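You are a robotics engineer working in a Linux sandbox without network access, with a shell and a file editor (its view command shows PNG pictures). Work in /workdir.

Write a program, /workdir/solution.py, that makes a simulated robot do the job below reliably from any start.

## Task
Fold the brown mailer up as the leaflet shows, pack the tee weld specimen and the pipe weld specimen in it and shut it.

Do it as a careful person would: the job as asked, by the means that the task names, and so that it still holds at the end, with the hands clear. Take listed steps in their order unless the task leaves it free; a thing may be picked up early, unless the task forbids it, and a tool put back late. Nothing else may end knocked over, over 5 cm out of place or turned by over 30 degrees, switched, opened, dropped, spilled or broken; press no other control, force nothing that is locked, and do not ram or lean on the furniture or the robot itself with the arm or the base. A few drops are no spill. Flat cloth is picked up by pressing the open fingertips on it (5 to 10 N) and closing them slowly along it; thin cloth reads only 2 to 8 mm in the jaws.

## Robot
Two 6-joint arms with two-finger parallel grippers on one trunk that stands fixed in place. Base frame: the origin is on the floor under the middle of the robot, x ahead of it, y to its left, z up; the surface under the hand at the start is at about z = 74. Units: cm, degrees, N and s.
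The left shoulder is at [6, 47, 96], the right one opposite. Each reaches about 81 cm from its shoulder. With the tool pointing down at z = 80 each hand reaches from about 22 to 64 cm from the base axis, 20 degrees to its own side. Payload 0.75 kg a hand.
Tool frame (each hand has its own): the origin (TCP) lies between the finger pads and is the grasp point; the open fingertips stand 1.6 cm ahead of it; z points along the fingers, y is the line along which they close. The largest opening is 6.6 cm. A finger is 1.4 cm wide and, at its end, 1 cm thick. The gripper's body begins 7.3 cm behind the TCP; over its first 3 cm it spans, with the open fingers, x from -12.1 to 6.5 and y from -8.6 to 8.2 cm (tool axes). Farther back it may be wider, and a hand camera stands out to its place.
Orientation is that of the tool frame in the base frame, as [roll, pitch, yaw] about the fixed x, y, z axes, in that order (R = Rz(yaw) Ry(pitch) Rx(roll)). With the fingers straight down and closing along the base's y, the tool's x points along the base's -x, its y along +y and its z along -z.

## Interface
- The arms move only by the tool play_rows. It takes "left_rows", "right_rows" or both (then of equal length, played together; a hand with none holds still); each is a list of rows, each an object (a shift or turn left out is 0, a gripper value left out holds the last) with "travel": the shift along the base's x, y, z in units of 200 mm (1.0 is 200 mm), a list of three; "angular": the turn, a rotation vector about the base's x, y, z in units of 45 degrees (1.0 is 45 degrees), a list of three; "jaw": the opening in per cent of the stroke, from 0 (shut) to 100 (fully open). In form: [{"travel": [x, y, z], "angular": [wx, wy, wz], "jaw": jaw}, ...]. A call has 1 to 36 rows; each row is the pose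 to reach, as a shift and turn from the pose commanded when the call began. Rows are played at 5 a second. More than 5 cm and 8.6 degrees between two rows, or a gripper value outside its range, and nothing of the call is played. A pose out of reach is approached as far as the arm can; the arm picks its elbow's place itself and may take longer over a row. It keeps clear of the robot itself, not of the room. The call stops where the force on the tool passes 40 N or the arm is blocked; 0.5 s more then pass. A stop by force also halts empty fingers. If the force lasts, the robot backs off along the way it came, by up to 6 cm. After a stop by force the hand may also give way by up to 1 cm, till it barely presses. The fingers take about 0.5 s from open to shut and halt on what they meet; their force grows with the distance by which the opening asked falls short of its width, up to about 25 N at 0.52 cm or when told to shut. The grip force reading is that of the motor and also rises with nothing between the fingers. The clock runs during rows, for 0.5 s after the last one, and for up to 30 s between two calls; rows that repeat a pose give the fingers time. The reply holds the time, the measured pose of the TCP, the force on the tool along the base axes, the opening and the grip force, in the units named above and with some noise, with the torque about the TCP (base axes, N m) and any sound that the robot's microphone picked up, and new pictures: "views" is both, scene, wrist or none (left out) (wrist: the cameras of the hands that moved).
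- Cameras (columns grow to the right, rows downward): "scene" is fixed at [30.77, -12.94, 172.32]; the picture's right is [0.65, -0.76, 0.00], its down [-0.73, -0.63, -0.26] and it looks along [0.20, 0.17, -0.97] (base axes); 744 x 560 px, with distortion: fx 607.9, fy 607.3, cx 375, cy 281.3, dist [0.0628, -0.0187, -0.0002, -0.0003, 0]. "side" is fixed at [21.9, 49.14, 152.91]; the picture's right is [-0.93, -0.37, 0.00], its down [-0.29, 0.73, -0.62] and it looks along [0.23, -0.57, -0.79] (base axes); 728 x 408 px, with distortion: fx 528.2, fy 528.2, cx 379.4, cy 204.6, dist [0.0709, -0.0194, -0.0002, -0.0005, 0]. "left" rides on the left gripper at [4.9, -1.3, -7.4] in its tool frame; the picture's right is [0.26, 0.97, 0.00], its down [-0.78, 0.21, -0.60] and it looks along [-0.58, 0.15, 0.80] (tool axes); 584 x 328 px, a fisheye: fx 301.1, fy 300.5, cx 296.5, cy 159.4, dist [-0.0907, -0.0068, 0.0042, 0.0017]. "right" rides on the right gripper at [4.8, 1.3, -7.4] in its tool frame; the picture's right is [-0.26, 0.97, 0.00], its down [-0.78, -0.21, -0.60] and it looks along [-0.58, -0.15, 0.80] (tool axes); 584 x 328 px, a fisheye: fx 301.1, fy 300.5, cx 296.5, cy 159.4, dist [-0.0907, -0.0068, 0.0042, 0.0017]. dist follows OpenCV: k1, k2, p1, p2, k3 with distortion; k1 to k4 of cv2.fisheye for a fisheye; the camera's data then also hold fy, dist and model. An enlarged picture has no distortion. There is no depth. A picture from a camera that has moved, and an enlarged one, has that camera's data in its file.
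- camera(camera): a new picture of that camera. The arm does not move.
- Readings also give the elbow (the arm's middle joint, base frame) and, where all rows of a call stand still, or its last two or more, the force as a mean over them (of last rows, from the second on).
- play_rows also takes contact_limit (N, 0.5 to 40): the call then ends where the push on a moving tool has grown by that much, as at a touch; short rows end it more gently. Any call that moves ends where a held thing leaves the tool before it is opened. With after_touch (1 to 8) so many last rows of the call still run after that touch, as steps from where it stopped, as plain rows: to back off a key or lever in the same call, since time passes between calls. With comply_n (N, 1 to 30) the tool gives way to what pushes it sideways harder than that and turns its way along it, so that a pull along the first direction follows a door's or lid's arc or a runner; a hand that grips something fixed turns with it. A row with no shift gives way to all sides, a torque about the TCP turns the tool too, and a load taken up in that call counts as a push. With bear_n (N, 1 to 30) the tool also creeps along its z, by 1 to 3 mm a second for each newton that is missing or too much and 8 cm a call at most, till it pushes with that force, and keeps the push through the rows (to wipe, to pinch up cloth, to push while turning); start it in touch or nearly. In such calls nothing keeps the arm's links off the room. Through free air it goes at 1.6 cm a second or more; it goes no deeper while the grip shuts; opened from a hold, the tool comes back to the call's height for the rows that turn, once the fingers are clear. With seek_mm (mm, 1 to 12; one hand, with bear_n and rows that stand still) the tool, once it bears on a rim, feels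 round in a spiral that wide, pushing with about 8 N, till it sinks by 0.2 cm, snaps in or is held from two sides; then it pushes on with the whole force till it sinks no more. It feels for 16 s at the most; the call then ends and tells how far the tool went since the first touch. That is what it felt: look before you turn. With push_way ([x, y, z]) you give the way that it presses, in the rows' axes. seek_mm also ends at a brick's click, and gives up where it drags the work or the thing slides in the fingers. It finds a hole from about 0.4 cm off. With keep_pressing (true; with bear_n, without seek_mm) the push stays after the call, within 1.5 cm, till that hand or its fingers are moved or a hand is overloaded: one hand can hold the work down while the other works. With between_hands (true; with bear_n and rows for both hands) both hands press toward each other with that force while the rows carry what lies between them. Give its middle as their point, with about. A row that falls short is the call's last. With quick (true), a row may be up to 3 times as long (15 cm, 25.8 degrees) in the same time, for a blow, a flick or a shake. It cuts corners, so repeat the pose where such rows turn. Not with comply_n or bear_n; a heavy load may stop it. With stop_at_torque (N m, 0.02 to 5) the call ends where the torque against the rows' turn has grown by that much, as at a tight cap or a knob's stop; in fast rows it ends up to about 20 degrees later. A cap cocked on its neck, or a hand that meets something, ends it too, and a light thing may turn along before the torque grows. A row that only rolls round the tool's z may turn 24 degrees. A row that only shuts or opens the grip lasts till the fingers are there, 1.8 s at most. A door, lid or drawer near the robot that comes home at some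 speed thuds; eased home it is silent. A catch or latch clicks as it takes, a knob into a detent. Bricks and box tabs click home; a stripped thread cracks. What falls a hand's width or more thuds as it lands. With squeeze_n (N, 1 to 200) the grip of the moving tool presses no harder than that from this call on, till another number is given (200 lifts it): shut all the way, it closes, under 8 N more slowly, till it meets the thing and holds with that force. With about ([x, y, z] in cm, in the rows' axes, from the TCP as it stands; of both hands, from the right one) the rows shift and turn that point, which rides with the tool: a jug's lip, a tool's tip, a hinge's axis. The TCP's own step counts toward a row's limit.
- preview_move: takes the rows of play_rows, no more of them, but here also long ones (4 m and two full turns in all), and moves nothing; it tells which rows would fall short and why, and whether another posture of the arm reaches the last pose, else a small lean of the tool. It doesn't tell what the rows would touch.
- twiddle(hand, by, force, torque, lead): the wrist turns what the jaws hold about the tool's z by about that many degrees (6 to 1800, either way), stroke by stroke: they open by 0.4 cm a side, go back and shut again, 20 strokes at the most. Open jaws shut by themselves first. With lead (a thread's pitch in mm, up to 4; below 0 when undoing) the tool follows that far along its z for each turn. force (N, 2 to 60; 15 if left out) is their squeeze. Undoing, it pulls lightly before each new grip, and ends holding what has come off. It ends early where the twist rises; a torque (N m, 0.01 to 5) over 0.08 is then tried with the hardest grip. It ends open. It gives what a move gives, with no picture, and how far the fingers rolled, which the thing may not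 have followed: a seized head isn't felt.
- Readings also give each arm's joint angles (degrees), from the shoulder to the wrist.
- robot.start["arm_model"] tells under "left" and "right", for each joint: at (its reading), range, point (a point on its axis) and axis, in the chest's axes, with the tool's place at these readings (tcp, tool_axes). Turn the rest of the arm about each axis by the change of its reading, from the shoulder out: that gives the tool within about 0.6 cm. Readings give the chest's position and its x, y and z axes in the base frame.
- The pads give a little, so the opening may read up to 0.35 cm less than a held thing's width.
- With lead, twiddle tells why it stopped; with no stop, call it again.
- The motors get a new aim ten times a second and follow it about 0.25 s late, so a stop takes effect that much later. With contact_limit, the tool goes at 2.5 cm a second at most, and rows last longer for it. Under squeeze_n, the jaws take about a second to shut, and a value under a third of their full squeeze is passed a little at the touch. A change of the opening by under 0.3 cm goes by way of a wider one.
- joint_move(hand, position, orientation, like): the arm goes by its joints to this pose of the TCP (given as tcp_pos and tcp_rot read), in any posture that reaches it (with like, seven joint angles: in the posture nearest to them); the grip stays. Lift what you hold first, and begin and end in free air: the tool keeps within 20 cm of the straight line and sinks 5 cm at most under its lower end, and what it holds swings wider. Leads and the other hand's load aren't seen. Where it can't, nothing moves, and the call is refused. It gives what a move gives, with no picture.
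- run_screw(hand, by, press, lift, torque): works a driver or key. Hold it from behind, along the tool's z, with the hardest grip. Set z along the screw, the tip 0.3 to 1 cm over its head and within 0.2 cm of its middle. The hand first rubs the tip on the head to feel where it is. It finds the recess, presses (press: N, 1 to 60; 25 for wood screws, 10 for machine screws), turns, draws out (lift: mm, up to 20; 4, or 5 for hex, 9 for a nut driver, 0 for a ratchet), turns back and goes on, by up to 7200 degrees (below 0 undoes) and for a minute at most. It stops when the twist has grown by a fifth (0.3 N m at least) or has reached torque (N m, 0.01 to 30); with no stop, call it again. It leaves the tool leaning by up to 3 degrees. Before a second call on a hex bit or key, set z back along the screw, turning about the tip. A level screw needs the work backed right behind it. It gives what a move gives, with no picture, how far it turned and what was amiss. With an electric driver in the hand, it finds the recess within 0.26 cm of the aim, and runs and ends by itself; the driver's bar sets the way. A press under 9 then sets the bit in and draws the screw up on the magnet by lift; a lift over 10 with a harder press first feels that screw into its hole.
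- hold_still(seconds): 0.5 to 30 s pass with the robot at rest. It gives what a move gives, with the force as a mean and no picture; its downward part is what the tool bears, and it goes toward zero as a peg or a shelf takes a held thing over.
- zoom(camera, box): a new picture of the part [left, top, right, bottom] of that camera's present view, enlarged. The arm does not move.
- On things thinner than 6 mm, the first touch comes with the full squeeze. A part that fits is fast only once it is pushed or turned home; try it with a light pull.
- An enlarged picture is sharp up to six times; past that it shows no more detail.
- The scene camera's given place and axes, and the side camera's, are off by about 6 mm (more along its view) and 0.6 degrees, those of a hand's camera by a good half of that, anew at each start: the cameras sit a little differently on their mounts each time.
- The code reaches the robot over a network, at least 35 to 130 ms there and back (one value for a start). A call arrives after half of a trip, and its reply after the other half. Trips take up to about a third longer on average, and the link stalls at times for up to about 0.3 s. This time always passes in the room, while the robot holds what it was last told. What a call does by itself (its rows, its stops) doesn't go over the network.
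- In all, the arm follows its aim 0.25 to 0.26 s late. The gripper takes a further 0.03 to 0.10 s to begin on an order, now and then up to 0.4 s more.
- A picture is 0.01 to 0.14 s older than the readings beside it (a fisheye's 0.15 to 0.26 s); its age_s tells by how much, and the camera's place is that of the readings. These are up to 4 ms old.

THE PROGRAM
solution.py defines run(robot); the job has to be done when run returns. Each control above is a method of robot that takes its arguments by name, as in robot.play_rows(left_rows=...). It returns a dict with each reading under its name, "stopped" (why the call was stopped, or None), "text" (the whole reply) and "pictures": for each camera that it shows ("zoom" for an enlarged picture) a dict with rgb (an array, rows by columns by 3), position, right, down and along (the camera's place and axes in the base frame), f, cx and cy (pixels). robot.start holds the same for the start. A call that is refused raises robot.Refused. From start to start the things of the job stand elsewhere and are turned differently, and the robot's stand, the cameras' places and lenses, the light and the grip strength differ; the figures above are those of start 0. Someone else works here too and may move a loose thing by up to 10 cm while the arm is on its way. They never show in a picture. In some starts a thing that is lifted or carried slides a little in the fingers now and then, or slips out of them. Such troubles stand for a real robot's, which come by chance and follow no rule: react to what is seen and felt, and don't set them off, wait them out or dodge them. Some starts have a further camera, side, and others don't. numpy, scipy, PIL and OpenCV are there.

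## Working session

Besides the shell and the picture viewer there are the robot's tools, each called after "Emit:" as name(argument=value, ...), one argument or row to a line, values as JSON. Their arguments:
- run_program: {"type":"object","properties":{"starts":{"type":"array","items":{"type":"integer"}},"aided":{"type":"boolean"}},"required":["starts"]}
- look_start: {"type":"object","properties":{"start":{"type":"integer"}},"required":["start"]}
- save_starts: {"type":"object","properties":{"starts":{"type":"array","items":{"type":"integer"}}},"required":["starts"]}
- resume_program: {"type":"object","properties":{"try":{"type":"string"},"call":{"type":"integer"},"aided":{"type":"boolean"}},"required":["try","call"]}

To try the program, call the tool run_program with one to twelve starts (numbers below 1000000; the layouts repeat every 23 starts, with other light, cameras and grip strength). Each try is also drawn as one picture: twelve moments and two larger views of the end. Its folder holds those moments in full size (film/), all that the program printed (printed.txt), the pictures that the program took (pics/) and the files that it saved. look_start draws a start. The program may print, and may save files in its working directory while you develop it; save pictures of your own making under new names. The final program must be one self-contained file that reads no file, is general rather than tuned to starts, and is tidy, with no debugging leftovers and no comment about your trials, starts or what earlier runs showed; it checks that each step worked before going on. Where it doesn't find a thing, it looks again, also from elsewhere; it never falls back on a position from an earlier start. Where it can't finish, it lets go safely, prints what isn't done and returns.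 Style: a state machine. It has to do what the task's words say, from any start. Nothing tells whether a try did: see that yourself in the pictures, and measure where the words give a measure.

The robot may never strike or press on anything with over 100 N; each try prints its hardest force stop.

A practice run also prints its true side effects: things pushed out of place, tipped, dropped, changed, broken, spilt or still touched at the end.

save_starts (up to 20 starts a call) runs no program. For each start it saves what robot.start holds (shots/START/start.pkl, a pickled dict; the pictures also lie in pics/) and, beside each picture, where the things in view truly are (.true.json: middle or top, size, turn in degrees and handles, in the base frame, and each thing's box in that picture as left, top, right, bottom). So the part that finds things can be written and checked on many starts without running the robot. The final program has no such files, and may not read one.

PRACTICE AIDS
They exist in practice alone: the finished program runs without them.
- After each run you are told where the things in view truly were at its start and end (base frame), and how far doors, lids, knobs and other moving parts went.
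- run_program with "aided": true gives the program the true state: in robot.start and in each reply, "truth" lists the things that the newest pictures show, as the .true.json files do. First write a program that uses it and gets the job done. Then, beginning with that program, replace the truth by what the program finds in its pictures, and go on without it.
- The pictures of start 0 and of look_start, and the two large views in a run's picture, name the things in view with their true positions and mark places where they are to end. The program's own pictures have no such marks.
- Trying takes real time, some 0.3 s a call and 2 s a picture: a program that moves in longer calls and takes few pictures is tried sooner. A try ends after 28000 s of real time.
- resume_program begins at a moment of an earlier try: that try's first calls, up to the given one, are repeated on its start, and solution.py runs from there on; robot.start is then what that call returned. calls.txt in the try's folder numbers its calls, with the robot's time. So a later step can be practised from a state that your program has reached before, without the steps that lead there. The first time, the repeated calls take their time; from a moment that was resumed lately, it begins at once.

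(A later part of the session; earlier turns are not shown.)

```bash
cd /workdir && cat src/states.py src/folds.py
```

```text
# ---------------------------------------------------------------- the state machine

State = namedtuple('State', 'name reached act loose back tries place')
SIDE = {1: 'right', -1: 'left'}


class Job(Packing):

    def __init__(self, robot):
        super().__init__(robot)
        self.tries, self.to_do, self.clicked = Counter(), [], set()
        self.troubled = False                       # whether the last attempt was cut short

    def angle(self, name):
        return self.box.angles[name]

    def upright(self, wall):
        """A wall that leans out lifts its ears against the rolled sides, so it gets a second fold first."""
        least = (86.5, 86.5, 84, 75) if wall == 'back' else (84.5, 84.5, 75, 75)
        return self.angle(wall) > least[min(self.tries['folding the %s wall' % wall], 3)] and not self.angle('floor')

    def rolled(self, s):
        outer, top, inner = (self.angle(name) for name in sided(s, 'outer', 'top', 'inner'))
        return outer > 80 and top + inner > 160

    def locked(self, s):
        return self.rolled(s) and (s in self.clicked or self.tries['locking the %s side' % SIDE[s]] > 3)

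    def in_the_way(self):
        """The specimens that lie where the work is done, or almost out of reach."""
        used = self.table.in_use(self.box)
        return [name for name, item in self.items.items() if gaps([item.place], used)[0] < 5
                or gaps([item.place], [arm.points[1] for arm in self.arms.values()])[0] > 55]

    def survey(self):
        for arm in self.arms.values():
            self.go(arm, self.park_pose(arm))
        view = colours(View(self.picture('scene')))
        view.position, view.axes = self.scene.position, self.scene.axes
        self.find_items(SPECIMENS)
        self.table = Table(view, self.box)

    def clear(self):
        self.stow(self.in_the_way()[0])

    def fold_ears(self, s):
        self.hold_wall(-s, -2.6)
        for name in sided(s, 'fear', 'bear'):
            if self.angle(name) < 76:
                self.fold_ear(s, name)
        self.leave_wall(-s, -2.6)

    def start_side(self, s):
        self.hold_wall(-s, 5.5)
        self.raise_side(s)
        self.lower_side(s)
        self.leave_wall(-s, 5.5)

    def lock_side(self, s):
        self.hold_wall(-s, 5.5)
        if not self.rolled(-s) or self.rolled(s) or self.angle('back') < 85:
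            self.straighten_back(s)
        clicks = self.clicks
        if self.rolled(s):
            self.straddle_side(s)
        elif sum(self.angle(name) for name in sided(s, 'top', 'inner')) > 50:
            self.roll_side(s, self.catch_side(s))
        else:
            self.raise_side(s)
            self.roll_side(s)
        self.press_side(s, clicks)
        if self.clicks > clicks:
            self.clicked.add(s)
        self.leave_wall(-s, 5.5)

    def states(self):
        """Each state: its goal, what is done to reach it, the creases that this moves, and the state to go back to."""
        angle, done = self.angle, []

        def add(name, reached, act, loose=None, back=None, tries=3, place=None):
            done.append(State(name, reached, act, loose, back or name, tries, place))

        add('calibrating', lambda: self.scene is not None, self.calibrate)
        add('finding the specimens', lambda: self.table is not None, self.survey)
        add('making room', lambda: not self.in_the_way(), self.clear, tries=6)
        add('squaring the blank', lambda: angle('back') > 15 or self.box.near(self.table.flat, 1.5, 2.5, 5),
            lambda: self.drag(self.table.flat, self.tries['squaring the blank']), [], tries=10)
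        add('raising a wing', lambda: angle('wingR') > 35 or angle('back') > 33, self.peel_wing, ['wingR'],
            'making room', 6)
        add('lifting the lid', lambda: angle('back') > 33, self.lift_lid, ['back', 'wingR'], 'making room', 4)
        add('setting the floor down', lambda: not angle('floor'), self.level_floor, ['floor'], tries=5)
        add('raising the front wall', lambda: angle('front') > 45 and not angle('floor'),
            lambda: self.raise_front(self.table.work), ['floor', 'front', 'back'], 'lifting the lid', 4)
        for wall, act in (('front', self.set_front), ('back', self.set_back)):
            add('folding the %s wall' % wall, partial(self.upright, wall), act, ['floor', wall], 'setting the floor down', 4, 'work')
        for s, side in SIDE.items():
            ears = sided(s, 'fear', 'bear')
            add('folding the %s ears' % side, lambda ears=ears: min(map(angle, ears)) >= 76, partial(self.fold_ears, s),
                ears, tries=4, place='work')
        add('raising the left side', lambda: angle('outerL') > 28, partial(self.start_side, -1), ['outerL'], place='work')
        for s, side in SIDE.items():
            add('locking the %s side' % side, partial(self.locked, s), partial(self.lock_side, s),
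                sided(s, 'outer', 'inner'), tries=5, place='work')
        for name in SPECIMENS:
            add('packing the %s specimen' % name, partial(self.in_box, name), partial(self.pack, name), [], tries=6,
                place='middle')
        for s, side in SIDE.items():
            wing = sided(s, 'wing')
            add('folding the %s wing' % side, lambda wing=wing: angle(wing[0]) > 80, partial(self.fold_wing, s), wing,
                place='middle')
        add('folding the tuck flap', lambda: angle('tuck') > 33, self.fold_tuck, ['tuck'], place='middle')
        add('shutting the lid', lambda: angle('lid') + angle('back') > 170, self.shut_lid, ['lid', 'tuck'], tries=5,
            place='middle')
        return done

    def attempt(self, state):
        """Acts once and then looks at what has come of it."""
        before, self.troubled = copy.deepcopy(self.box), False
        try:
            state.act()
        except (Trouble, self.robot.Refused):
            self.troubled = True
            self.withdraw()
        if state.loose is not None or (self.troubled and self.box):
            self.look(state.loose or [], self.alternatives(before))
        for s in (1, -1):
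            if self.box and self.rolled(s):
                self.firm.update(sided(s, 'outer', 'fear', 'bear'))
        if state.name.startswith('packing') and not state.reached():
            name = state.name.split()[2]
            if name not in self.look_inside(self.right):
                self.find_items([name])
        elif self.troubled and self.table and self.angle('back') < 33:
            self.find_items(SPECIMENS)

    def alternatives(self, before):
        """What the mailer may be like if the last step has not gone as expected."""
        halfway = {name: (self.angle(name) + before.angles[name]) / 2 for name in CREASES}
        return [before.toward(self.box, f).bent(angles) for f in (0, 0.25, 0.5, 0.75, 1)
                for angles in (before.angles, halfway, self.box.angles)]

    def work(self):
        """Runs the states in turn."""
        states = self.states()
        names, tries, i = [state.name for state in states], self.tries, 0
        while i < len(states):
            state = states[i]
            self.to_do = names[i:]
            if state.reached():
                i += 1
                continue
            place = state.place and getattr(self.table, state.place)
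            play = (1.5, 2, 3) if self.troubled else (2.8, 3, 6.5)
            if place and self.angle('lid') < 15 and not self.box.near(place, *play) and tries['sliding'] < 10:
                state = State('sliding', None, partial(self.slide, place), [], state.name, 10, None)
            tries[state.name] += 1
            if tries[state.name] > state.tries:
                raise Trouble('it did not work in %d tries' % state.tries)
            self.attempt(state)
            if not (state.reached and state.reached()):
                i = names.index(state.back)


def run(robot):
    job = Job(robot)
    try:
        job.work()
    except (Trouble, robot.Refused) as trouble:
        job.withdraw()
        print('Stopped: %s. Not done: %s.' % (trouble, ', '.join(job.to_do)))


# ---------------------------------------------------------------- folding

class Folds(Hands):
    """Card springs back to a little over half of its fold, so each crease is bent well past its final angle."""

    def sweep(self, arm, name, pose, to, speed=8):
        """Leads a hand along pose(angle) while a crease goes to an angle."""
        self.go(arm, *[pose(a) for a in span(self.box.angles[name], to)], speed=speed)
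        self.box.angles[name] = to

    def check_grip(self, arm, what):
        if not 0.1 < arm.gap < 0.8:
            raise Trouble('the %s is not in the fingers' % what)

    # ------------------------------------------------------------ from flat to the first grip

    def drag_path(self, arm, stages, spots):
        """The stops of a hand that presses on the first of the spots which it can follow all the way."""
        s = -arm.side if abs(wrap(self.box.yaw - SQUARE)) < 90 else arm.side
        for x, y in spots:
            points = [stage.world(s * x, y, 0) for stage in stages]
            for R in [tool(0, tilt, -55 * arm.side) for tilt in (0, 12, 24, 36, 45)]:
                stops = [(p, R, 0.0, arm.solve(p, R, HOME, 8)) for p in points]
                if all(q is not None and room_around(p, R, 0, np.empty((0, 3))) > 0.3 for p, _, _, q in stops):
                    if gaps(points, self.table.bare).max() < 1:
                        return stops
        raise Trouble('the %s hand cannot follow the mailer' % arm.name)

    def drag(self, goal, tried=0, give=0.7):
        """Slides the flat blank to a place with both hands pressing on it."""
        turn = np.clip(wrap(goal.yaw - self.box.yaw), -80, 80)
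        goal = Box(goal.x, goal.y, self.box.yaw + turn, self.box.angles)
        stages = [self.box.toward(goal, f) for f in np.linspace(0, 1, 4 + int(abs(turn) / 8))]
        spots = np.roll([(14, 0), (11.3, 8), (10.5, 16.5), (11.3, -8)], -(tried // 4), 0)
        paths = {arm: self.drag_path(arm, stages, spots) for arm in self.arms.values()}
        self.move({arm: [(path[0][0] + 10 * Z, *path[0][1:3])] for arm, path in paths.items()})
        self.press({arm: path[0][:3] for arm, path in paths.items()}, give=give)
        levels = {arm: arm.aim[0][2] + give * arm.softness(arm.aim_q) for arm in paths}
        self.move({arm: [(vec(*p[:2], levels[arm] - give * arm.softness(q)),) for p, _, _, q in path[1:]]
                   for arm, path in paths.items()}, speed=5, hold=3)
        self.box = goal
        self.rise(*paths, by=10)

    def peel_wing(self):
        """Raises the right wing: a finger presses on its edge and takes it along by friction."""
        arm, holder, now = self.right, self.left, max(self.box.angles['wingR'], 0)
        hold, R = self.facing(1, 135, 25, 45), self.facing(1, 90, 21, 72)
        hinge, out = self.at(1, WING_X, 16.7, 0), self.way(1, 0, 0)
        self.move({holder: [(self.at(1, -6, 16.7, 6), hold, 0)], arm: [(self.at(1, 15, 16.7, 6), R, 0)]})
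        self.press({holder: (self.at(1, -6, 16.7, 0), hold, 0)})
        felt = self.press({arm: (hinge + (WING + 1.45) * out, R, 0.0)}, level=0, give=0.15)[arm]
        ground = np.clip(felt, -0.4, 0.3) + clearance(R, 0) - WING * sind(now)
        edge = hinge + (WING * cosd(now) - 0.5) * out
        self.move({arm: [(vec(*edge[:2], arm.aim[0][2]),)], holder: [(holder.aim[0] + 0.5 * out,)]}, speed=5)
        self.creep(arm, 0.5 * Z, 6)
        self.creep(arm, 0.5 * Z, 6)
        for a in span(now + 8, 88, 15):
            reach = WING * cosd(a) + 1.0 - np.interp(a, (30, 75), (1.5, 0.2))
            self.go(arm, (hinge + reach * out + (WING * sind(min(a, 58 + now)) + ground) * Z,), speed=5)
        self.wait(4)
        self.go(arm, (self.at(1, 14, 16.7, 5),), (self.at(1, 14, 16.7, 9),), speed=8)
        self.rise(holder)
        self.box.angles['wingR'] = 46

    def wing_grip(self, back, wing, lead=0.0, play=0.0, out=0.0):
        """Fingers astride the right wing's edge; they are steeper than the wing by lead."""
        edge = self.on('wingR', 1, 13.15, 17.0, back=back, lid=0, wingR=wing)[0]
        R = self.box.R @ placements({'back': back, 'wingR': wing + lead})['wingR'][0]
        across = 2.1 * sind(lead) / cosd(lead)
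        return edge + R @ vec(out - 2.1, 0, across / 2), R @ np.array([-Y, Z, -X]).T, across + 2 * play

    def lift_lid(self, most=88):
        """Lifts the lid by its wing, which starts the back wall's crease."""
        arm, holder = self.right, self.left
        hold, spot = self.facing(-1, 70, 35, 100), self.at(-1, 3, 1, 0)
        back, wing = max(self.box.angles['back'], 0), self.box.angles['wingR']
        lead = max(54 - wing, 0)
        start = self.wing_grip(back, wing, lead, 1.2, 4.5)
        self.move({holder: [(spot + 8 * Z, hold, 0)], arm: [(start[0] + 5 * Z, *start[1:]), start]})
        self.press({holder: (spot, hold, 0)})
        self.settle(arm)
        self.go(arm, self.wing_grip(back, wing, lead, 1.2), self.wing_grip(back, wing, lead, 0.3), speed=5)
        self.go(arm, *[self.wing_grip(back, wing + a, lead - a, 0.3) for a in span(0, lead)],
                self.wing_grip(back, wing + lead), speed=2, hold=2, squeeze_n=12)
        self.sweep(arm, 'back', lambda a: self.wing_grip(a, np.interp(a, (back + 8, 70), (wing + lead, -16))), most, 10)
        self.wait(8)
        self.sweep(arm, 'back', lambda a: self.wing_grip(a, -3), 54, 12)
        self.box.angles.update(back=46, wingR=3)
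        self.go(arm, self.wing_grip(53, -3, 0, 1.3), self.wing_grip(53, -3, 0, 1.3, 6), speed=12, squeeze_n=200)
        self.rise(holder, by=8)

    def front_grip(self, wall, floor=0.0, lead=0.0, play=0.0, out=0.0):
        """Fingers astride the front wall's edge. Wall and floor are slopes; the fingers are steeper by lead."""
        hinge = vec(4.6, HALF_Y - 2 * HALF_Y * cosd(floor), 2 * HALF_Y * sind(floor) + 0.4)
        edge = hinge + WALL * vec(0, -cosd(wall), sind(wall))
        up, normal = vec(0, -cosd(wall + lead), sind(wall + lead)), vec(0, sind(wall + lead), cosd(wall + lead))
        along = -up * cosd(8) - X * sind(8)
        across = 3.3 * sind(lead) / cosd(lead)
        return (self.box.world(edge + (out - 3.3) * up + across / 2 * normal),
                self.box.R @ np.array([np.cross(along, normal), -normal, along]).T, min(across + 2 * play, OPEN))

    def raise_front(self, place, most=110):
        """Presses the raised lid down, which tips the front wall into the air, and bends that wall in the other hand."""
        arm, holder, back = self.right, self.left, self.box.angles['back']
        R = self.facing(-1, 0, 22, 135)

        def on_lid(angle, off=0.0):
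            point, normal = self.on('lid', -1, 4.0, HALF_Y + 10.0, back=angle, lid=0)
            return against(point - off * normal, -normal, R)

        self.go(holder, (on_lid(back)[0] + 5 * Z, R, 0), on_lid(back, 1.5))
        self.go(holder, *[on_lid(a) for a in span(back, 2)], speed=6)
< truncated lines 287-357 >
..., 4.9, 1)], speed=8)
        self.sweep(arm, 'back', partial(pose, r=4.9), most, 2)
        for _ in range(2):
            self.go(arm, (arm.aim[0] - self.way(0, 0.25, 0.7),), speed=2)
        self.wait(16)
        self.sweep(arm, 'back', partial(pose, r=4.5), 89, 10)
        self.box.angles.update(back=86, bearR=-8, bearL=-8)
        self.go(arm, (arm.aim[0] + self.way(11 * s, 2, 2),), (self.at(s, 21, 0, 10),))
        self.rise(self.hand(-s), by=12)

    def wall_grip(self, s, x, lean, jaw=0.0, height=3.0, roll=0.0):
        """Fingers astride the front wall; roll tips the mailer about the floor's edge on this hand's side."""
        point = self.on('front', s, x, -HALF_Y - 2.2, front=90 - (min(lean, 5) if jaw else lean))[0] + (height - 2.2) * Z
        edge, turn = self.at(s, HALF_X, 0, 0), rot(self.way(0, 1, 0), s * roll)
        R = self.leaning(lean, self.facing(s, 1.6 * max(lean - 4, 0), 15, 180))
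        return edge + turn @ (point - edge), turn @ R, jaw

    def hold_wall(self, s, x):
        """Grips the front wall from above, at x toward the hand's own side."""
        arm, grip = self.hand(s), partial(self.wall_grip, s, x)
        self.go(arm, grip(25, 4, 14), grip(17, 4, 7.5))
        self.settle(arm)
        self.go(arm, grip(9, 4, 4.5), grip(4, 2), grip(4, 0.6), speed=6)
        self.go(arm, grip(4), speed=2, hold=3)
        self.check_grip(arm, 'front wall')
        self.box.angles['front'] = 86

    def leave_wall(self, s, x):
        grip = partial(self.wall_grip, s, x)
        self.go(self.hand(s), grip(4, 2.5), grip(10, 4, 4.5), grip(17, 4, 7.5), grip(25, 4, 14), speed=10)

    def slide(self, goal):
        """Takes the mailer by its front wall and slides it to a place."""
        s, start, path = 1 if self.box.y < goal.y else -1, self.box, []
        self.hold_wall(s, 2.0)
        for share in span(0, 1, 0.25):
            self.box = start.toward(goal, share)
            path.append(self.wall_grip(s, 2.0, 4))
        self.go(self.hand(s), *path, speed=5, hold=2)
        self.leave_wall(s, 2.0)

    # ------------------------------------------------------------ ears and sides

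    def fold_ear(self, s, name, most=156):
        arm, wall, way = (self.hand(s), 'front', -1) if name[0] == 'f' else (self.hand(s), 'back', 1)
        first, last = (vec(162, 56, 197), vec(168, 60, 180)) if way < 0 else (vec(150, 56, 188), vec(159, 60, 165))

        def pose(ear, off=0.0, sunk=None):
            """The finger sinks toward the end; this keeps the ear from bending its wall outward."""
            R = self.facing(s, *first + (last - first) * np.clip(ear / 90, 0, 1))
            radius, height = np.interp(ear, (0, 90, 120), (4.1, 3.1, 2.8)), np.interp(sunk or ear, (0, 105, 156), (2.2, 2.5, 2.0))
            point, normal = self.on(name, s, EAR_X + radius, way * (HALF_Y + height), **{name: ear, wall: 86})
            return against(vec(*point[:2], TABLE + height) + off * normal, normal, R)

        start = pose(self.box.angles[name], 1.4)
        self.go(arm, (start[0] + self.way(8 * s, 0, 5), start[1], 0), (start[0] + self.way(5 * s, 0, 1),), start)
        self.sweep(arm, name, pose, most)
        self.wait(7)
        self.sweep(arm, name, partial(pose, sunk=most), 75, 10)
        self.box.angles[name] = 86
        self.go(arm, (self.at(s, 20, 0, 8),))

    def back_stop(self, s, off=0.0):
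        """Fingers behind the back wall."""
        point, normal = self.on('back', s, 7.3, HALF_Y + 4.1)
        return against(point + off * normal, normal, self.facing(s, 188, 65, 207))

    def straighten_back(self, s):
        """Pushes the back wall upright from behind."""
        arm, start = self.hand(s), self.back_stop(s, 1.0)
        self.travel({arm: (start[0] + self.way(7 * s, 0, 1), start[1], 0)})
        self.go(arm, start)
        self.box.angles['back'] = 95
        self.go(arm, self.back_stop(s), speed=4, hold=8)
        self.box.angles['back'] = 87
        self.go(arm, self.back_stop(s, 0.8), (start[0] + self.way(8 * s, 0, 1),), speed=12)

    def under_side(self, s, angle):
        """Fingers under the side flap, which stands at an angle."""
        outer, top, inner = sided(s, 'outer', 'top', 'inner')
        tilt = np.interp(angle, (20, 90), (55, 24))
        R = self.facing(s, np.interp(tilt, (24, 35, 45, 55), (265, 220, 175, 160)), tilt, 180)
        point, normal = self.on(inner, s, np.interp(angle, (35, 90), (20.1, 19.1)), -2, **{outer: angle, top: 0, inner: 0})
        return against(point + 1.5 * sind(max(35 - angle, 0)) * normal, normal, R)

    def over_side(self, s, angle, wall=90.0):
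        """One finger on the inner wall, which has been rolled over by an angle, and the other outside the outer wall."""
        outer, top, inner = sided(s, 'outer', 'top', 'inner')
        tilt = np.interp(angle, (0, 90, 165), (24, 14, 0))
        R = self.leaning(np.interp(angle, (0, 60), (0, 8)), self.facing(s, np.interp(angle, (0, 30), (265, 270)), tilt, 180))
        along = np.interp(angle, (0, 60, 135, 148, 160, 180), (19.1, 19.0, 20.5, 20.8, 21.3, 20.5))
        point, normal = self.on(inner, s, along, -2, **{outer: wall, top: angle / 2, inner: angle / 2})
        n = np.abs(normal @ R)
        finger = point + normal * (0.7 * n[0] + 0.5 * n[1] + CARD / 2)
        out = R[:, 1] * np.sign(R[:, 1] @ self.way(s, 0, 0))
        room = HALF_X + WALL * cosd(wall) + np.interp(angle, (75, 120, 160, 180), (1.6, 0.5, 0.4, 0.1)) - s * self.box.local(finger)[0]
        jaw = np.clip(room / cosd(tilt) - 0.5, 0, OPEN * min(angle / 50, 1))
        return finger + out * (0.5 + jaw / 2), R, jaw

    def raise_side(self, s):
        """Stands a side flap up. If it lies on the table, the hand on the front wall tips the mailer to let a finger under."""
        arm, holder, outer = self.hand(s), self.hand(-s), sided(s, 'outer')[0]
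        flat = self.box.angles[outer] < 22
        now = 14 if flat else self.box.angles[outer] - 8
        start = self.under_side(s, now)
        self.travel({arm: (start[0] + self.way(4 * s, 0, 0.3), start[1], 0)})
        if flat:
            self.go(holder, *[self.wall_grip(-s, 5.5, 4, roll=a) for a in (5, 10)], speed=8)
        self.go(arm, start, speed=8)
        if flat:
            self.go(holder, *[self.wall_grip(-s, 5.5, 4, roll=a) for a in (5, 0)], speed=6)
        self.box.angles[outer] = now
        self.sweep(arm, outer, partial(self.under_side, s), 90)

    def lower_side(self, s):
        arm, outer = self.hand(s), sided(s, 'outer')[0]
        self.sweep(arm, outer, partial(self.under_side, s), 36, 14)
        self.box.angles[outer] = 43
        self.go(arm, (arm.aim[0] + self.way(4 * s, 0, 0),))

    def catch_side(self, s):
        """Stands up a side that has been rolled over before and has sprung back; returns how far it is rolled."""
        arm, (outer, top, inner) = self.hand(s), sided(s, 'outer', 'top', 'inner')

        def pose(angle):
            R = self.facing(s, np.interp(angle, (55, 90), (236, 262)), np.interp(angle, (55, 90), (28, 22)), 180)
            out = R[:, 1] * np.sign(R[:, 1] @ self.way(s, 0, 0))
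            point, normal = self.on(outer, s, HALF_X + 5.1, -2, **{outer: angle})
            return point + 0.7 * normal - out * (OPEN / 2 + 0.5), R, OPEN

        start = pose(self.box.angles[outer])
        self.travel({arm: (start[0] + self.way(6 * s, 0, 0.5), *start[1:])})
        self.go(arm, start, speed=8)
        self.sweep(arm, outer, pose, 91, 6)
        return self.box.angles[top] + self.box.angles[inner] + 10

    def roll_side(self, s, now=0.0):
        """Rolls the inner wall over the ears."""
        self.go(self.hand(-s), self.wall_grip(-s, 5.5, 1), speed=6)
        for a, b in ((now, max(now, 148)), (max(now, 148), 160), (160, 168), (168, 180)):
            self.go(self.hand(s), *[self.over_side(s, c) for c in span(a, b, 4)], speed=6)
        self.box.angles.update(zip(sided(s, 'top', 'inner', 'fear', 'bear'), (95, 85, 90, 90)))

    def straddle_side(self, s):
        """Sets the fingers astride a side that stays rolled by itself."""
        arm, (tip, R, jaw) = self.hand(s), self.over_side(s, 180)
        self.go(self.hand(-s), self.wall_grip(-s, 5.5, 1), speed=6)
        self.travel({arm: (tip - 8 * R[:, 2], R, 3.0)})
        self.settle(arm)
        self.go(arm, (tip,), (tip, R, jaw), speed=6)

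    def press_side(self, s, clicks):
        """Pinches the rolled side and presses it down until its tab clicks into the floor's slot."""
        arm = self.hand(s)
        low = arm.aim[0]
        for up, squeeze in ((0, 8), (1.0, 10), (1.5, 13)):
            self.go(arm, (low + up * Z, None, 0), speed=4, hold=2, squeeze_n=6)
            self.go(arm, (None, None, 0), hold=4, squeeze_n=200)
            self.go(arm, (low + (up / 2 - 1.2) * Z,), speed=2, hold=2, squeeze_n=squeeze)
            if self.clicks > clicks:
                break
        self.go(arm, (None, None, 2.5), (arm.aim[0] - 8 * arm.aim[1][:, 2],), speed=8, squeeze_n=200)
        self.travel({arm: self.look_pose(s)})

    # ------------------------------------------------------------ wings, tuck flap and lid

    def lid_grip(self, s, jaw=0.0, up=0.0, x=3.0):
        """Fingers astride the upright lid, from above."""
        return self.on('lid', s, x, 18.6 + up)[0], self.leaning(3 + up, self.facing(s, 0, 8 + 2 * up, 180)), jaw

    def fold_wing(self, s, most=176):
        arm, holder, name, grip = self.hand(s), self.hand(-s), sided(s, 'wing')[0], partial(self.lid_grip, -s)

        def pose(wing, off=0.0):
            R = self.facing(s, 150, 62, np.interp(wing, (0, 90), (188, 162)))
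            point, normal = self.on(name, s, WING_X + np.interp(wing, (0, 90, 120), (4.3, 3.4, 3.1)), 17.0, **{name: wing})
            return against(point + off * normal, normal, R)

        self.travel({holder: grip(OPEN, 3.5, 19)})
        self.go(holder, grip(OPEN, 3.5), speed=12)
        self.settle(holder)
        self.go(holder, grip(OPEN, 0.5), speed=8)
        self.box.angles['lid'] = 93 - self.box.angles['back']
        self.go(holder, grip(0.8), speed=6)
        self.go(holder, grip(), speed=2, hold=3)
        self.check_grip(holder, 'lid')
        start = pose(self.box.angles[name], 1.4)
        self.travel({arm: (start[0] + self.way(5 * s, 0, 0), start[1], 0)})
        self.go(arm, start)
        self.sweep(arm, name, pose, most)
        self.wait(7)
        self.sweep(arm, name, pose, 80, 10)
        self.box.angles[name] = 92
        self.go(arm, (self.at(s, 20, 0, 14),))
        self.go(holder, grip(5), grip(5, 3.5), grip(5, 3.5, 19), speed=12)
        self.box.angles['lid'] = 3

    def tuck_grip(self, lid, tuck, jaw=0.0, up=0.0):
        """Fingers astride the tuck flap, from its free end."""
        point = self.on('tuck', 1, 0.0, 22.7, lid=lid, tuck=tuck)[0]
        R = self.leaning(self.box.angles['back'] - 90 + lid + tuck, self.facing(1, 180, 23, 180))
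        return point - up * R[:, 2], R, jaw

    def fold_tuck(self, most=88):
        arm, grip, lid, now = self.right, self.tuck_grip, self.box.angles['lid'], self.box.angles['tuck']
        self.travel({self.left: self.park_pose(self.left), arm: grip(lid, now, 5, 6)})
        self.settle(arm)
        self.go(arm, grip(lid, now, 5), grip(lid, now, 0.8), speed=8)
        self.go(arm, grip(lid, now), speed=2, hold=3)
        self.check_grip(arm, 'tuck flap')
        self.box.angles['back'] += 2
        self.sweep(arm, 'tuck', lambda a: grip(lid + np.interp(a - now, (0, 10, 60), (0, 5, 3)), a), most, 7)
        self.wait(7)
        rest = 0.58 * most
        self.sweep(arm, 'tuck', partial(grip, lid), rest, 10)
        self.go(arm, grip(lid, rest, 3), grip(lid, rest, 3, 6), speed=10)
        self.box.angles['back'] -= 2

    def on_tuck(self, lid, tuck, off=0.0, spare=OPEN):
        """One finger on the tuck flap; the other is clear of the lid by spare."""
        R = self.leaning(max(lid + tuck / 2 - 90, 20), self.facing(1, 180, np.interp(lid, (0, 30), (22, 10)), 180))
        across = R[:, 1] * np.sign(R[:, 1] @ self.way(0, 1, 0))
        point, normal = self.on('tuck', 1, -4.0, 21.0 + np.interp(lid + tuck, (50, 100, 125), (4.3, 4.0, 3.5)), lid=lid, tuck=tuck)
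        n = np.abs(normal @ R)
        inner = point + normal * (0.7 * n[0] + 0.5 * n[1] + off) + 0.5 * across
        point, normal = self.on('lid', 1, -4.0, 18.0, lid=lid)
        jaw = ((point - inner) @ normal + 0.7 * abs(normal @ R[:, 0])) / (across @ normal) + spare
        jaw = min(jaw, np.interp(lid, (6, 22), (0, OPEN)))
        return inner + across * jaw / 2, R, jaw

    def on_lid(self, lid, lean, jaw):
        """The rear finger on the lid."""
        R = self.leaning(lean, self.facing(1, 180, np.interp(lean, (0, 30), (16, 10)), 180))
        across = R[:, 1] * np.sign(R[:, 1] @ self.way(0, 1, 0))
        point, normal = self.on('lid', 1, -4.0, 17.8, lid=lid)
        return point + normal * 0.7 * abs(normal @ R[:, 0]) - across * jaw / 2, R, jaw

    def shut_lid(self):
        """Pinches the tuck flap in behind the front wall and presses the lid home, the other hand backing the mailer."""
        arm, holder, on_tuck, on_lid = self.right, self.left, self.on_tuck, self.on_lid
        lid, tuck = self.box.angles['lid'], self.box.angles['tuck']
        start, stop = on_tuck(lid, tuck, 2.0), self.back_stop(-1, 1.0)
        self.travel({holder: (stop[0] + self.way(-7, 0, 1), stop[1], 0), arm: (start[0] + 2.5 * Z, *start[1:])})
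        self.move({holder: [stop], arm: [start]}, speed=8)
        self.settle(holder, arm)
        self.box.angles['back'] = 90
        self.move({holder: [self.back_stop(-1, -0.2)], arm: [on_tuck(lid, tuck)]}, speed=4)
        stages = [(lid, tuck, OPEN, 0)] + [stage for stage in TUCKING if stage[1] > tuck + 5 and (stage[0] > lid - 8 or stage[1] > 100)]
        for a, b in zip(stages, stages[1:]):
            poses = [(on_tuck(c[0], c[1], 0, c[2]), c[3]) for c in np.linspace(a, b, 3)[1:]]
            self.go(arm, *[(tip + push * self.way(0.5, 1, -0.4), R, jaw) for (tip, R, jaw), push in poses], speed=6)
        for stage in PRESSING:
            self.go(arm, on_lid(*stage), speed=6)
        self.box.angles.update(lid=90, tuck=90)
        self.wait(15)
        self.go(arm, on_lid(94, 16, OPEN), on_lid(94, 16, 3.0), speed=4, hold=4)
        self.go(arm, on_lid(94, 16, 4.5), speed=4)
        self.go(arm, (arm.aim[0] + 1.5 * Z,), speed=2)
        self.move({arm: [(arm.aim[0] + 2 * Z,), (arm.aim[0] + 8 * Z,)],
                   holder: [self.back_stop(-1, 1.0), (self.at(-1, 18, 8, 8),)]}, speed=8)


# lid, tuck flap, the rear finger's room over the lid, and how far the hand leads against the card's spring
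TUCKING = ((8, 55, OPEN, 0), (15, 70, OPEN, 0), (24, 85, OPEN, 0.2), (35, 98, 3, 0.6), (43, 108, 1.0, 1.0),
           (47, 114, -0.25, 0.8), (51, 119, -0.3, 0.4), (60, 119, -0.3, 0.3), (68, 117, -0.3, 0.3))
# lid, the fingers' lean and their opening
PRESSING = ((72, 22, 4.0), (77, 3, 4.2), (82, 3, OPEN), (92, 6, OPEN), (101, 8, OPEN))
```

```bash
cd /workdir && (time OMP_NUM_THREADS=1 python3 dev/mock.py 14 14) 2>&1 | tail -8; tail -5 w/mock14/log.txt
```

```text
calls 440 pictures 76 time 892

real	0m23.583s
user	0m23.222s
sys	0m0.572s
  shut_lid #432 t856 r[-4. -3.8 6.6] e[0. -0. 0.] g4.5 |
  shut_lid #433 t859 r[-4. -3.8 14.6] e[0. -0. -0.] g4.5 l[-18. 8. 8.] e[-0. -0. -0.] g4.2 |
  look.travel #434 t862 r[22. -4.5 19.] e[0. -0. 0.] g6.6 l[-22. -4.5 19.] e[-0. 0. 0.] g6.6 |
LOOK #438 q[1.0] (36.0 0.0 -90) lid=90 tuck=90
== DONE t862 {'lid': -0.0, 'tuck': None, 'front': -0.0, 'back': -0.0}
```

Emit:
run_program(
  starts=[137,138,139,140,141,142,143,144,145,146,147,148],
  aided=true,
)

```text
start 137: the program ran to its end; ended at 1158 s after 548 calls; force stops 1, the hardest at 40 N; side effects: none; picture: runs/069_start137/film.png
truly, at the start (base frame, cm): brown mailer middle [33.3, 7.1, 74.1], turned -60.0 degrees; tee weld specimen middle [58.5, -15.6, 74.8], turned -97.0 degrees; brown mailer inside top [33.6, 7.3, 74.3], turned -60.0 degrees; pipe weld specimen middle [57.7, 33.9, 74.8], turned 127.0 degrees; monitor power key middle [49.3, -64.4, 102.2], slid to -0.0 (shut 0.0, open 0.2); teaching monitor middle [32.7, -91.5, 121.9], turned to 0.0 degrees (shut -8.0, open 3.0); screen lift column middle [41.4, -94.7, 93.3], slid to -0.0 (shut -5.0, open 15.0)
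truly, at the end (base frame, cm): brown mailer middle [35.6, -0.1, 74.1], turned -91.0 degrees; tee weld specimen middle [35.3, -3.3, 75.1], turned 180.0 degrees; brown mailer inside top [36.0, -0.1, 74.3], turned -91.0 degrees; pipe weld specimen middle [34.7, 3.3, 75.1], turned 99.0 degrees; brown mailer left wall top middle [35.7, 8.9, 80.1], turned to 82.7 degrees (shut 90.0, open 0.0); brown mailer right wall top middle [35.5, -9.1, 80.1], turned to 84.1 degrees (shut 90.0, open 0.0); brown mailer left front ear middle [32.7, 8.9, 77.0], turned to 89.4 degrees (shut 90.0, open 0.0); brown mailer left outer wall middle [35.7, 9.3, 77.1], turned to 89.6 degrees (shut 90.0, open 0.0); brown mailer right front ear middle [32.6, -9.1, 77.0], turned to 89.4 degrees (shut 90.0, open 0.0); brown mailer left lid wing middle [35.8, 8.1, 77.7], turned to 89.0 degrees (shut 90.0, open 0.0); brown mailer left inner wall middle [35.7, 8.5, 77.3], turned to 96.6 degrees (shut 90.0, open 0.0); brown mailer right outer wall middle [35.5, -9.4, 77.1], turned to 89.6 degrees (shut 90.0, open 0.0); brown mailer right inner wall middle [35.5, -8.7, 77.3], turned to 95.1 degrees (shut 90.0, open 0.0); brown mailer right lid wing middle [35.6, -8.2, 77.7], turned to 92.4 degrees (shut 90.0, open 0.0); brown mailer left back ear middle [38.5, 8.9, 76.9], turned to 89.5 degrees (shut 90.0, open 0.0); brown mailer right back ear middle [38.3, -9.1, 76.9], turned to 89.5 degrees (shut 90.0, open 0.0)
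truly, parts that move: monitor power key slides from 0 (shut) to 2 (open) mm: -0 at the start, -0 to -0 on the way, -0 at the end; teaching monitor turns from -8 (shut) to 3 (open) degrees: 0 at the start, 0 to 0 on the way, 0 at the end; screen lift column slides from -50 (shut) to 150 (open) mm: -0 at the start, -0 to -0 on the way, -0 at the end; brown mailer left inner wall turns from 90 (shut) to 0 (open) degrees: -0 at the start, -0 to 110.1 on the way, 96.6 at the end; brown mailer left back ear turns from 90 (shut) to 0 (open) degrees: 0 at the start, -23.9 to 149.1 on the way, 89.5 at the end; brown mailer left wall top turns from 90 (shut) to 0 (open) degrees: -0 at the start, -0.6 to 98.5 on the way, 82.7 at the end; brown mailer left lid wing turns from 90 (shut) to 0 (open) degrees: 0 at the start, 0 to 169.5 on the way, 89 at the end; brown mailer left outer wall turns from 90 (shut) to 0 (open) degrees: -0 at the start, -0.1 to 90.4 on the way, 89.6 at the end

start 138: the program ran to its end; ended at 1044 s after 474 calls; force stops 0; side effects: none; picture: runs/069_start138/film.png
truly, at the start (base frame, cm): brown mailer middle [35.8, 0.3, 74.1], turned -89.0 degrees; tee weld specimen middle [47.6, -25.2, 74.8], turned -33.0 degrees; brown mailer inside top [36.2, 0.3, 74.3], turned -89.0 degrees; pipe weld specimen middle [61.1, 22.3, 74.8], turned 99.0 degrees; brown mailer right outer wall middle [36.1, -12.0, 74.1], turned to -0.0 degrees (shut 90.0, open 0.0); brown mailer right wall top middle [36.1, -15.3, 74.1], turned to -0.0 degrees (shut 90.0, open 0.0); brown mailer right front ear middle [28.1, -11.1, 74.1], turned to -0.0 degrees (shut 90.0, open 0.0); brown mailer right inner wall middle [36.2, -18.5, 74.1],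 turned to 0.0 degrees (shut 90.0, open 0.0); brown mailer right back ear middle [44.0, -10.8, 74.1], turned to 0.0 degrees (shut 90.0, open 0.0); brown mailer front wall middle [27.8, 0.1, 74.1], turned to -0.0 degrees (shut 90.0, open 0.0); brown mailer back wall middle [44.0, 0.4, 74.1], turned to -0.0 degrees (shut 90.0, open 0.0); brown mailer right lid wing middle [52.1, -9.8, 74.1], turned to 0.0 degrees (shut 90.0, open 0.0); brown mailer lid middle [51.9, 0.6, 74.1], turned to -0.0 degrees (shut 90.0, open 0.0); brown mailer left front ear middle [27.7, 11.3, 74.1], turned to -0.0 degrees (shut 90.0, open 0.0); brown mailer left outer wall middle [35.6, 12.6, 74.1], turned to -0.0 degrees (shut 90.0, open 0.0); brown mailer left back ear middle [43.6, 11.7, 74.1], turned to 0.0 degrees (shut 90.0, open 0.0)
truly, at the end (base frame, cm): brown mailer middle [35.6, 0.3, 74.1], turned -89.0 degrees; tee weld specimen middle [34.6, -3.2, 75.1], turned -89.0 degrees; brown mailer inside top [36.0, 0.3, 74.3], turned -89.0 degrees; pipe weld specimen middle [34.6, 3.5, 75.1], turned 86.0 degrees; brown mailer left wall top middle [35.5, 9.3, 80.1], turned to 83.6 degrees (shut 90.0, open 0.0); brown mailer right wall top middle [35.7, -8.8, 80.1], turned to 82.2 degrees (shut 90.0, open 0.0); brown mailer left front ear middle [32.6, 9.2, 77.0], turned to 89.4 degrees (shut 90.0, open 0.0); brown mailer left outer wall middle [35.5, 9.6, 77.1], turned to 89.6 degrees (shut 90.0, open 0.0); brown mailer left lid wing middle [35.7, 8.5, 77.7], turned to 89.0 degrees (shut 90.0, open 0.0); brown mailer left inner wall middle [35.5, 8.9, 77.3], turned to 95.6 degrees (shut 90.0, open 0.0); brown mailer right front ear middle [32.7, -8.8, 77.0], turned to 89.4 degrees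 (shut 90.0, open 0.0); brown mailer right outer wall middle [35.7, -9.1, 77.1], turned to 89.6 degrees (shut 90.0, open 0.0); brown mailer left back ear middle [38.4, 9.3, 76.9], turned to 89.5 degrees (shut 90.0, open 0.0); brown mailer right inner wall middle [35.7, -8.4, 77.3], turned to 97.1 degrees (shut 90.0, open 0.0); brown mailer right lid wing middle [35.8, -7.8, 77.7], turned to 94.7 degrees (shut 90.0, open 0.0); brown mailer right back ear middle [38.5, -8.7, 76.9], turned to 89.5 degrees (shut 90.0, open 0.0)
truly, parts that move: brown mailer right outer wall turns from 90 (shut) to 0 (open) degrees: -0 at the start, -0 to 90.1 on the way, 89.6 at the end; brown mailer right wall top turns from 90 (shut) to 0 (open) degrees: -0 at the start, -0 to 98 on the way, 82.2 at the end; brown mailer right front ear turns from 90 (shut) to 0 (open) degrees: -0 at the start, -48.1 to 145.9 on the way, 89.4 at the end; brown mailer right inner wall turns from 90 (shut) to 0 (open) degrees: 0 at the start, 0 to 110.3 on the way, 97.1 at the end; brown mailer right back ear turns from 90 (shut) to 0 (open) degrees: 0 at the start, -28.1 to 149.4 on the way, 89.5 at the end; brown mailer front wall turns from 90 (shut) to 0 (open) degrees: -0 at the start, -0 to 153.5 on the way, 89.3 at the end; brown mailer back wall turns from 90 (shut) to 0 (open) degrees: -0 at the start, -0 to 148.3 on the way, 91 at the end; brown mailer right lid wing turns from 90 (shut) to 0 (open) degrees: 0 at the start, -17 to 160.7 on the way, 94.7 at the end

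start 139: the program ran to its end; ended at 553 s after 296 calls; force stops 0; side effects: none; picture: runs/069_start139/film.png
truly, at the start (base frame, cm): brown mailer middle [26.6, -9.1, 74.1], turned -60.0 degrees; tee weld specimen middle [42.5, -25.8, 74.8], turned -11.0 degrees; brown mailer inside top [26.9, -8.9, 74.3], turned -60.0 degrees; pipe weld specimen middle [40.9, 13.0, 74.8], turned -51.0 degrees; brown mailer left lid wing middle [35.2, 8.0, 74.1], turned to 0.0 degrees (shut 90.0, open 0.0); brown mailer left back ear middle [27.8, 4.7, 74.1], turned to 0.0 degrees (shut 90.0, open 0.0); brown mailer lid middle [40.4, -1.0, 74.1], turned to -0.0 degrees (shut 90.0, open 0.0); brown mailer back wall middle [33.6, -5.0, 74.1], turned to -0.0 degrees (shut 90.0, open 0.0); brown mailer tuck flap middle [46.9, 2.9, 74.1], turned to -0.0 degrees (shut 90.0, open 0.0); brown mailer left outer wall middle [20.4, 1.6, 74.1], turned to -0.0 degrees (shut 90.0, open 0.0); brown mailer left wall top middle [18.7, 4.4, 74.1], turned to -0.0 degrees (shut 90.0, open 0.0); brown mailer right inner wall middle [36.0, -25.3, 74.1], turned to -0.0 degrees (shut 90.0, open 0.0); brown mailer right lid wing middle [45.7, -9.9, 74.1], turned to 0.0 degrees (shut 90.0, open 0.0); brown mailer left inner wall middle [17.1, 7.2, 74.1], turned to -0.0 degrees (shut 90.0, open 0.0); brown mailer right wall top middle [34.4, -22.5, 74.1], turned to -0.0 degrees (shut 90.0, open 0.0); brown mailer right back ear middle [39.1, -14.7, 74.1], turned to 0.0 degrees (shut 90.0, open 0.0)
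truly, at the end (base frame, cm): brown mailer middle [29.7, -1.0, 74.2], turned -85.0 degrees; tee weld specimen middle [47.0, -30.0, 74.8], turned -9.0 degrees; brown mailer inside top [30.1, -0.9, 74.3], turned -85.0 degrees; pipe weld specimen middle [49.1, 20.3, 74.8], turned -50.0 degrees; brown mailer right inner wall middle [31.3, -19.7, 74.2], turned to 0.1 degrees (shut 90.0, open 0.0); brown mailer left inner wall middle [28.1, 17.8, 74.2], turned to -0.0 degrees (shut 90.0, open 0.0); brown mailer left lid wing middle [42.5, 10.5, 81.0], turned to 0.2 degrees (shut 90.0, open 0.0); brown mailer right wall top middle [31.0, -16.5, 74.2], turned to -0.1 degrees (shut 90.0, open 0.0); brown mailer left wall top middle [28.4, 14.6, 74.2], turned to 0.5 degrees (shut 90.0, open 0.0); brown mailer right lid wing middle [44.0, -10.1, 81.2], turned to 5.8 degrees (shut 90.0, open 0.0); brown mailer right outer wall middle [30.7, -13.2, 74.2], turned to 0.0 degrees (shut 90.0, open 0.0); brown mailer left back ear middle [36.1, 10.9, 75.9], turned to 0.2 degrees (shut 90.0, open 0.0); brown mailer left outer wall middle [28.7, 11.3, 74.2], turned to -0.0 degrees (shut 90.0, open 0.0); brown mailer right back ear middle [37.9, -11.6, 75.9], turned to 0.1 degrees (shut 90.0, open 0.0); brown mailer right front ear middle [22.7, -12.8, 74.2], turned to 0.1 degrees (shut 90.0, open 0.0); brown mailer left front ear middle [20.8, 9.6, 74.2], turned to 0.2 degrees (shut 90.0, open 0.0)
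truly, parts that move: brown mailer left lid wing turns from 90 (shut) to 0 (open) degrees: 0 at the start, 0 to 0.2 on the way, 0.2 at the end; brown mailer left back ear turns from 90 (shut) to 0 (open) degrees: 0 at the start, -0.1 to 0.2 on the way, 0.2 at the end; brown mailer lid turns from 90 (shut) to 0 (open) degrees: -0 at the start, -0.5 to 8.3 on the way, 0.3 at the end; brown mailer back wall turns from 90 (shut) to 0 (open) degrees: -0 at the start, -0 to 80 on the way, 38.6 at the end; brown mailer tuck flap turns from 90 (shut) to 0 (open) degrees: -0 at the start, -0 to 0.1 on the way, 0 at the end; brown mailer left outer wall turns from 90 (shut) to 0 (open) degrees: -0 at the start, -0.1 to 0.2 on the way, -0 at the end; brown mailer left wall top turns from 90 (shut) to 0 (open) degrees: -0 at the start, -0 to 0.6 on the way, 0.5 at the end; brown mailer right inner wall turns from 90 (shut) to 0 (open) degrees: -0 at the start, -0.4 to 0.1 on the way, 0.1 at the end

start 140: the program ran to its end; ended at 1087 s after 498 calls; force stops 0; side effects: none; picture: runs/069_start140/film.png
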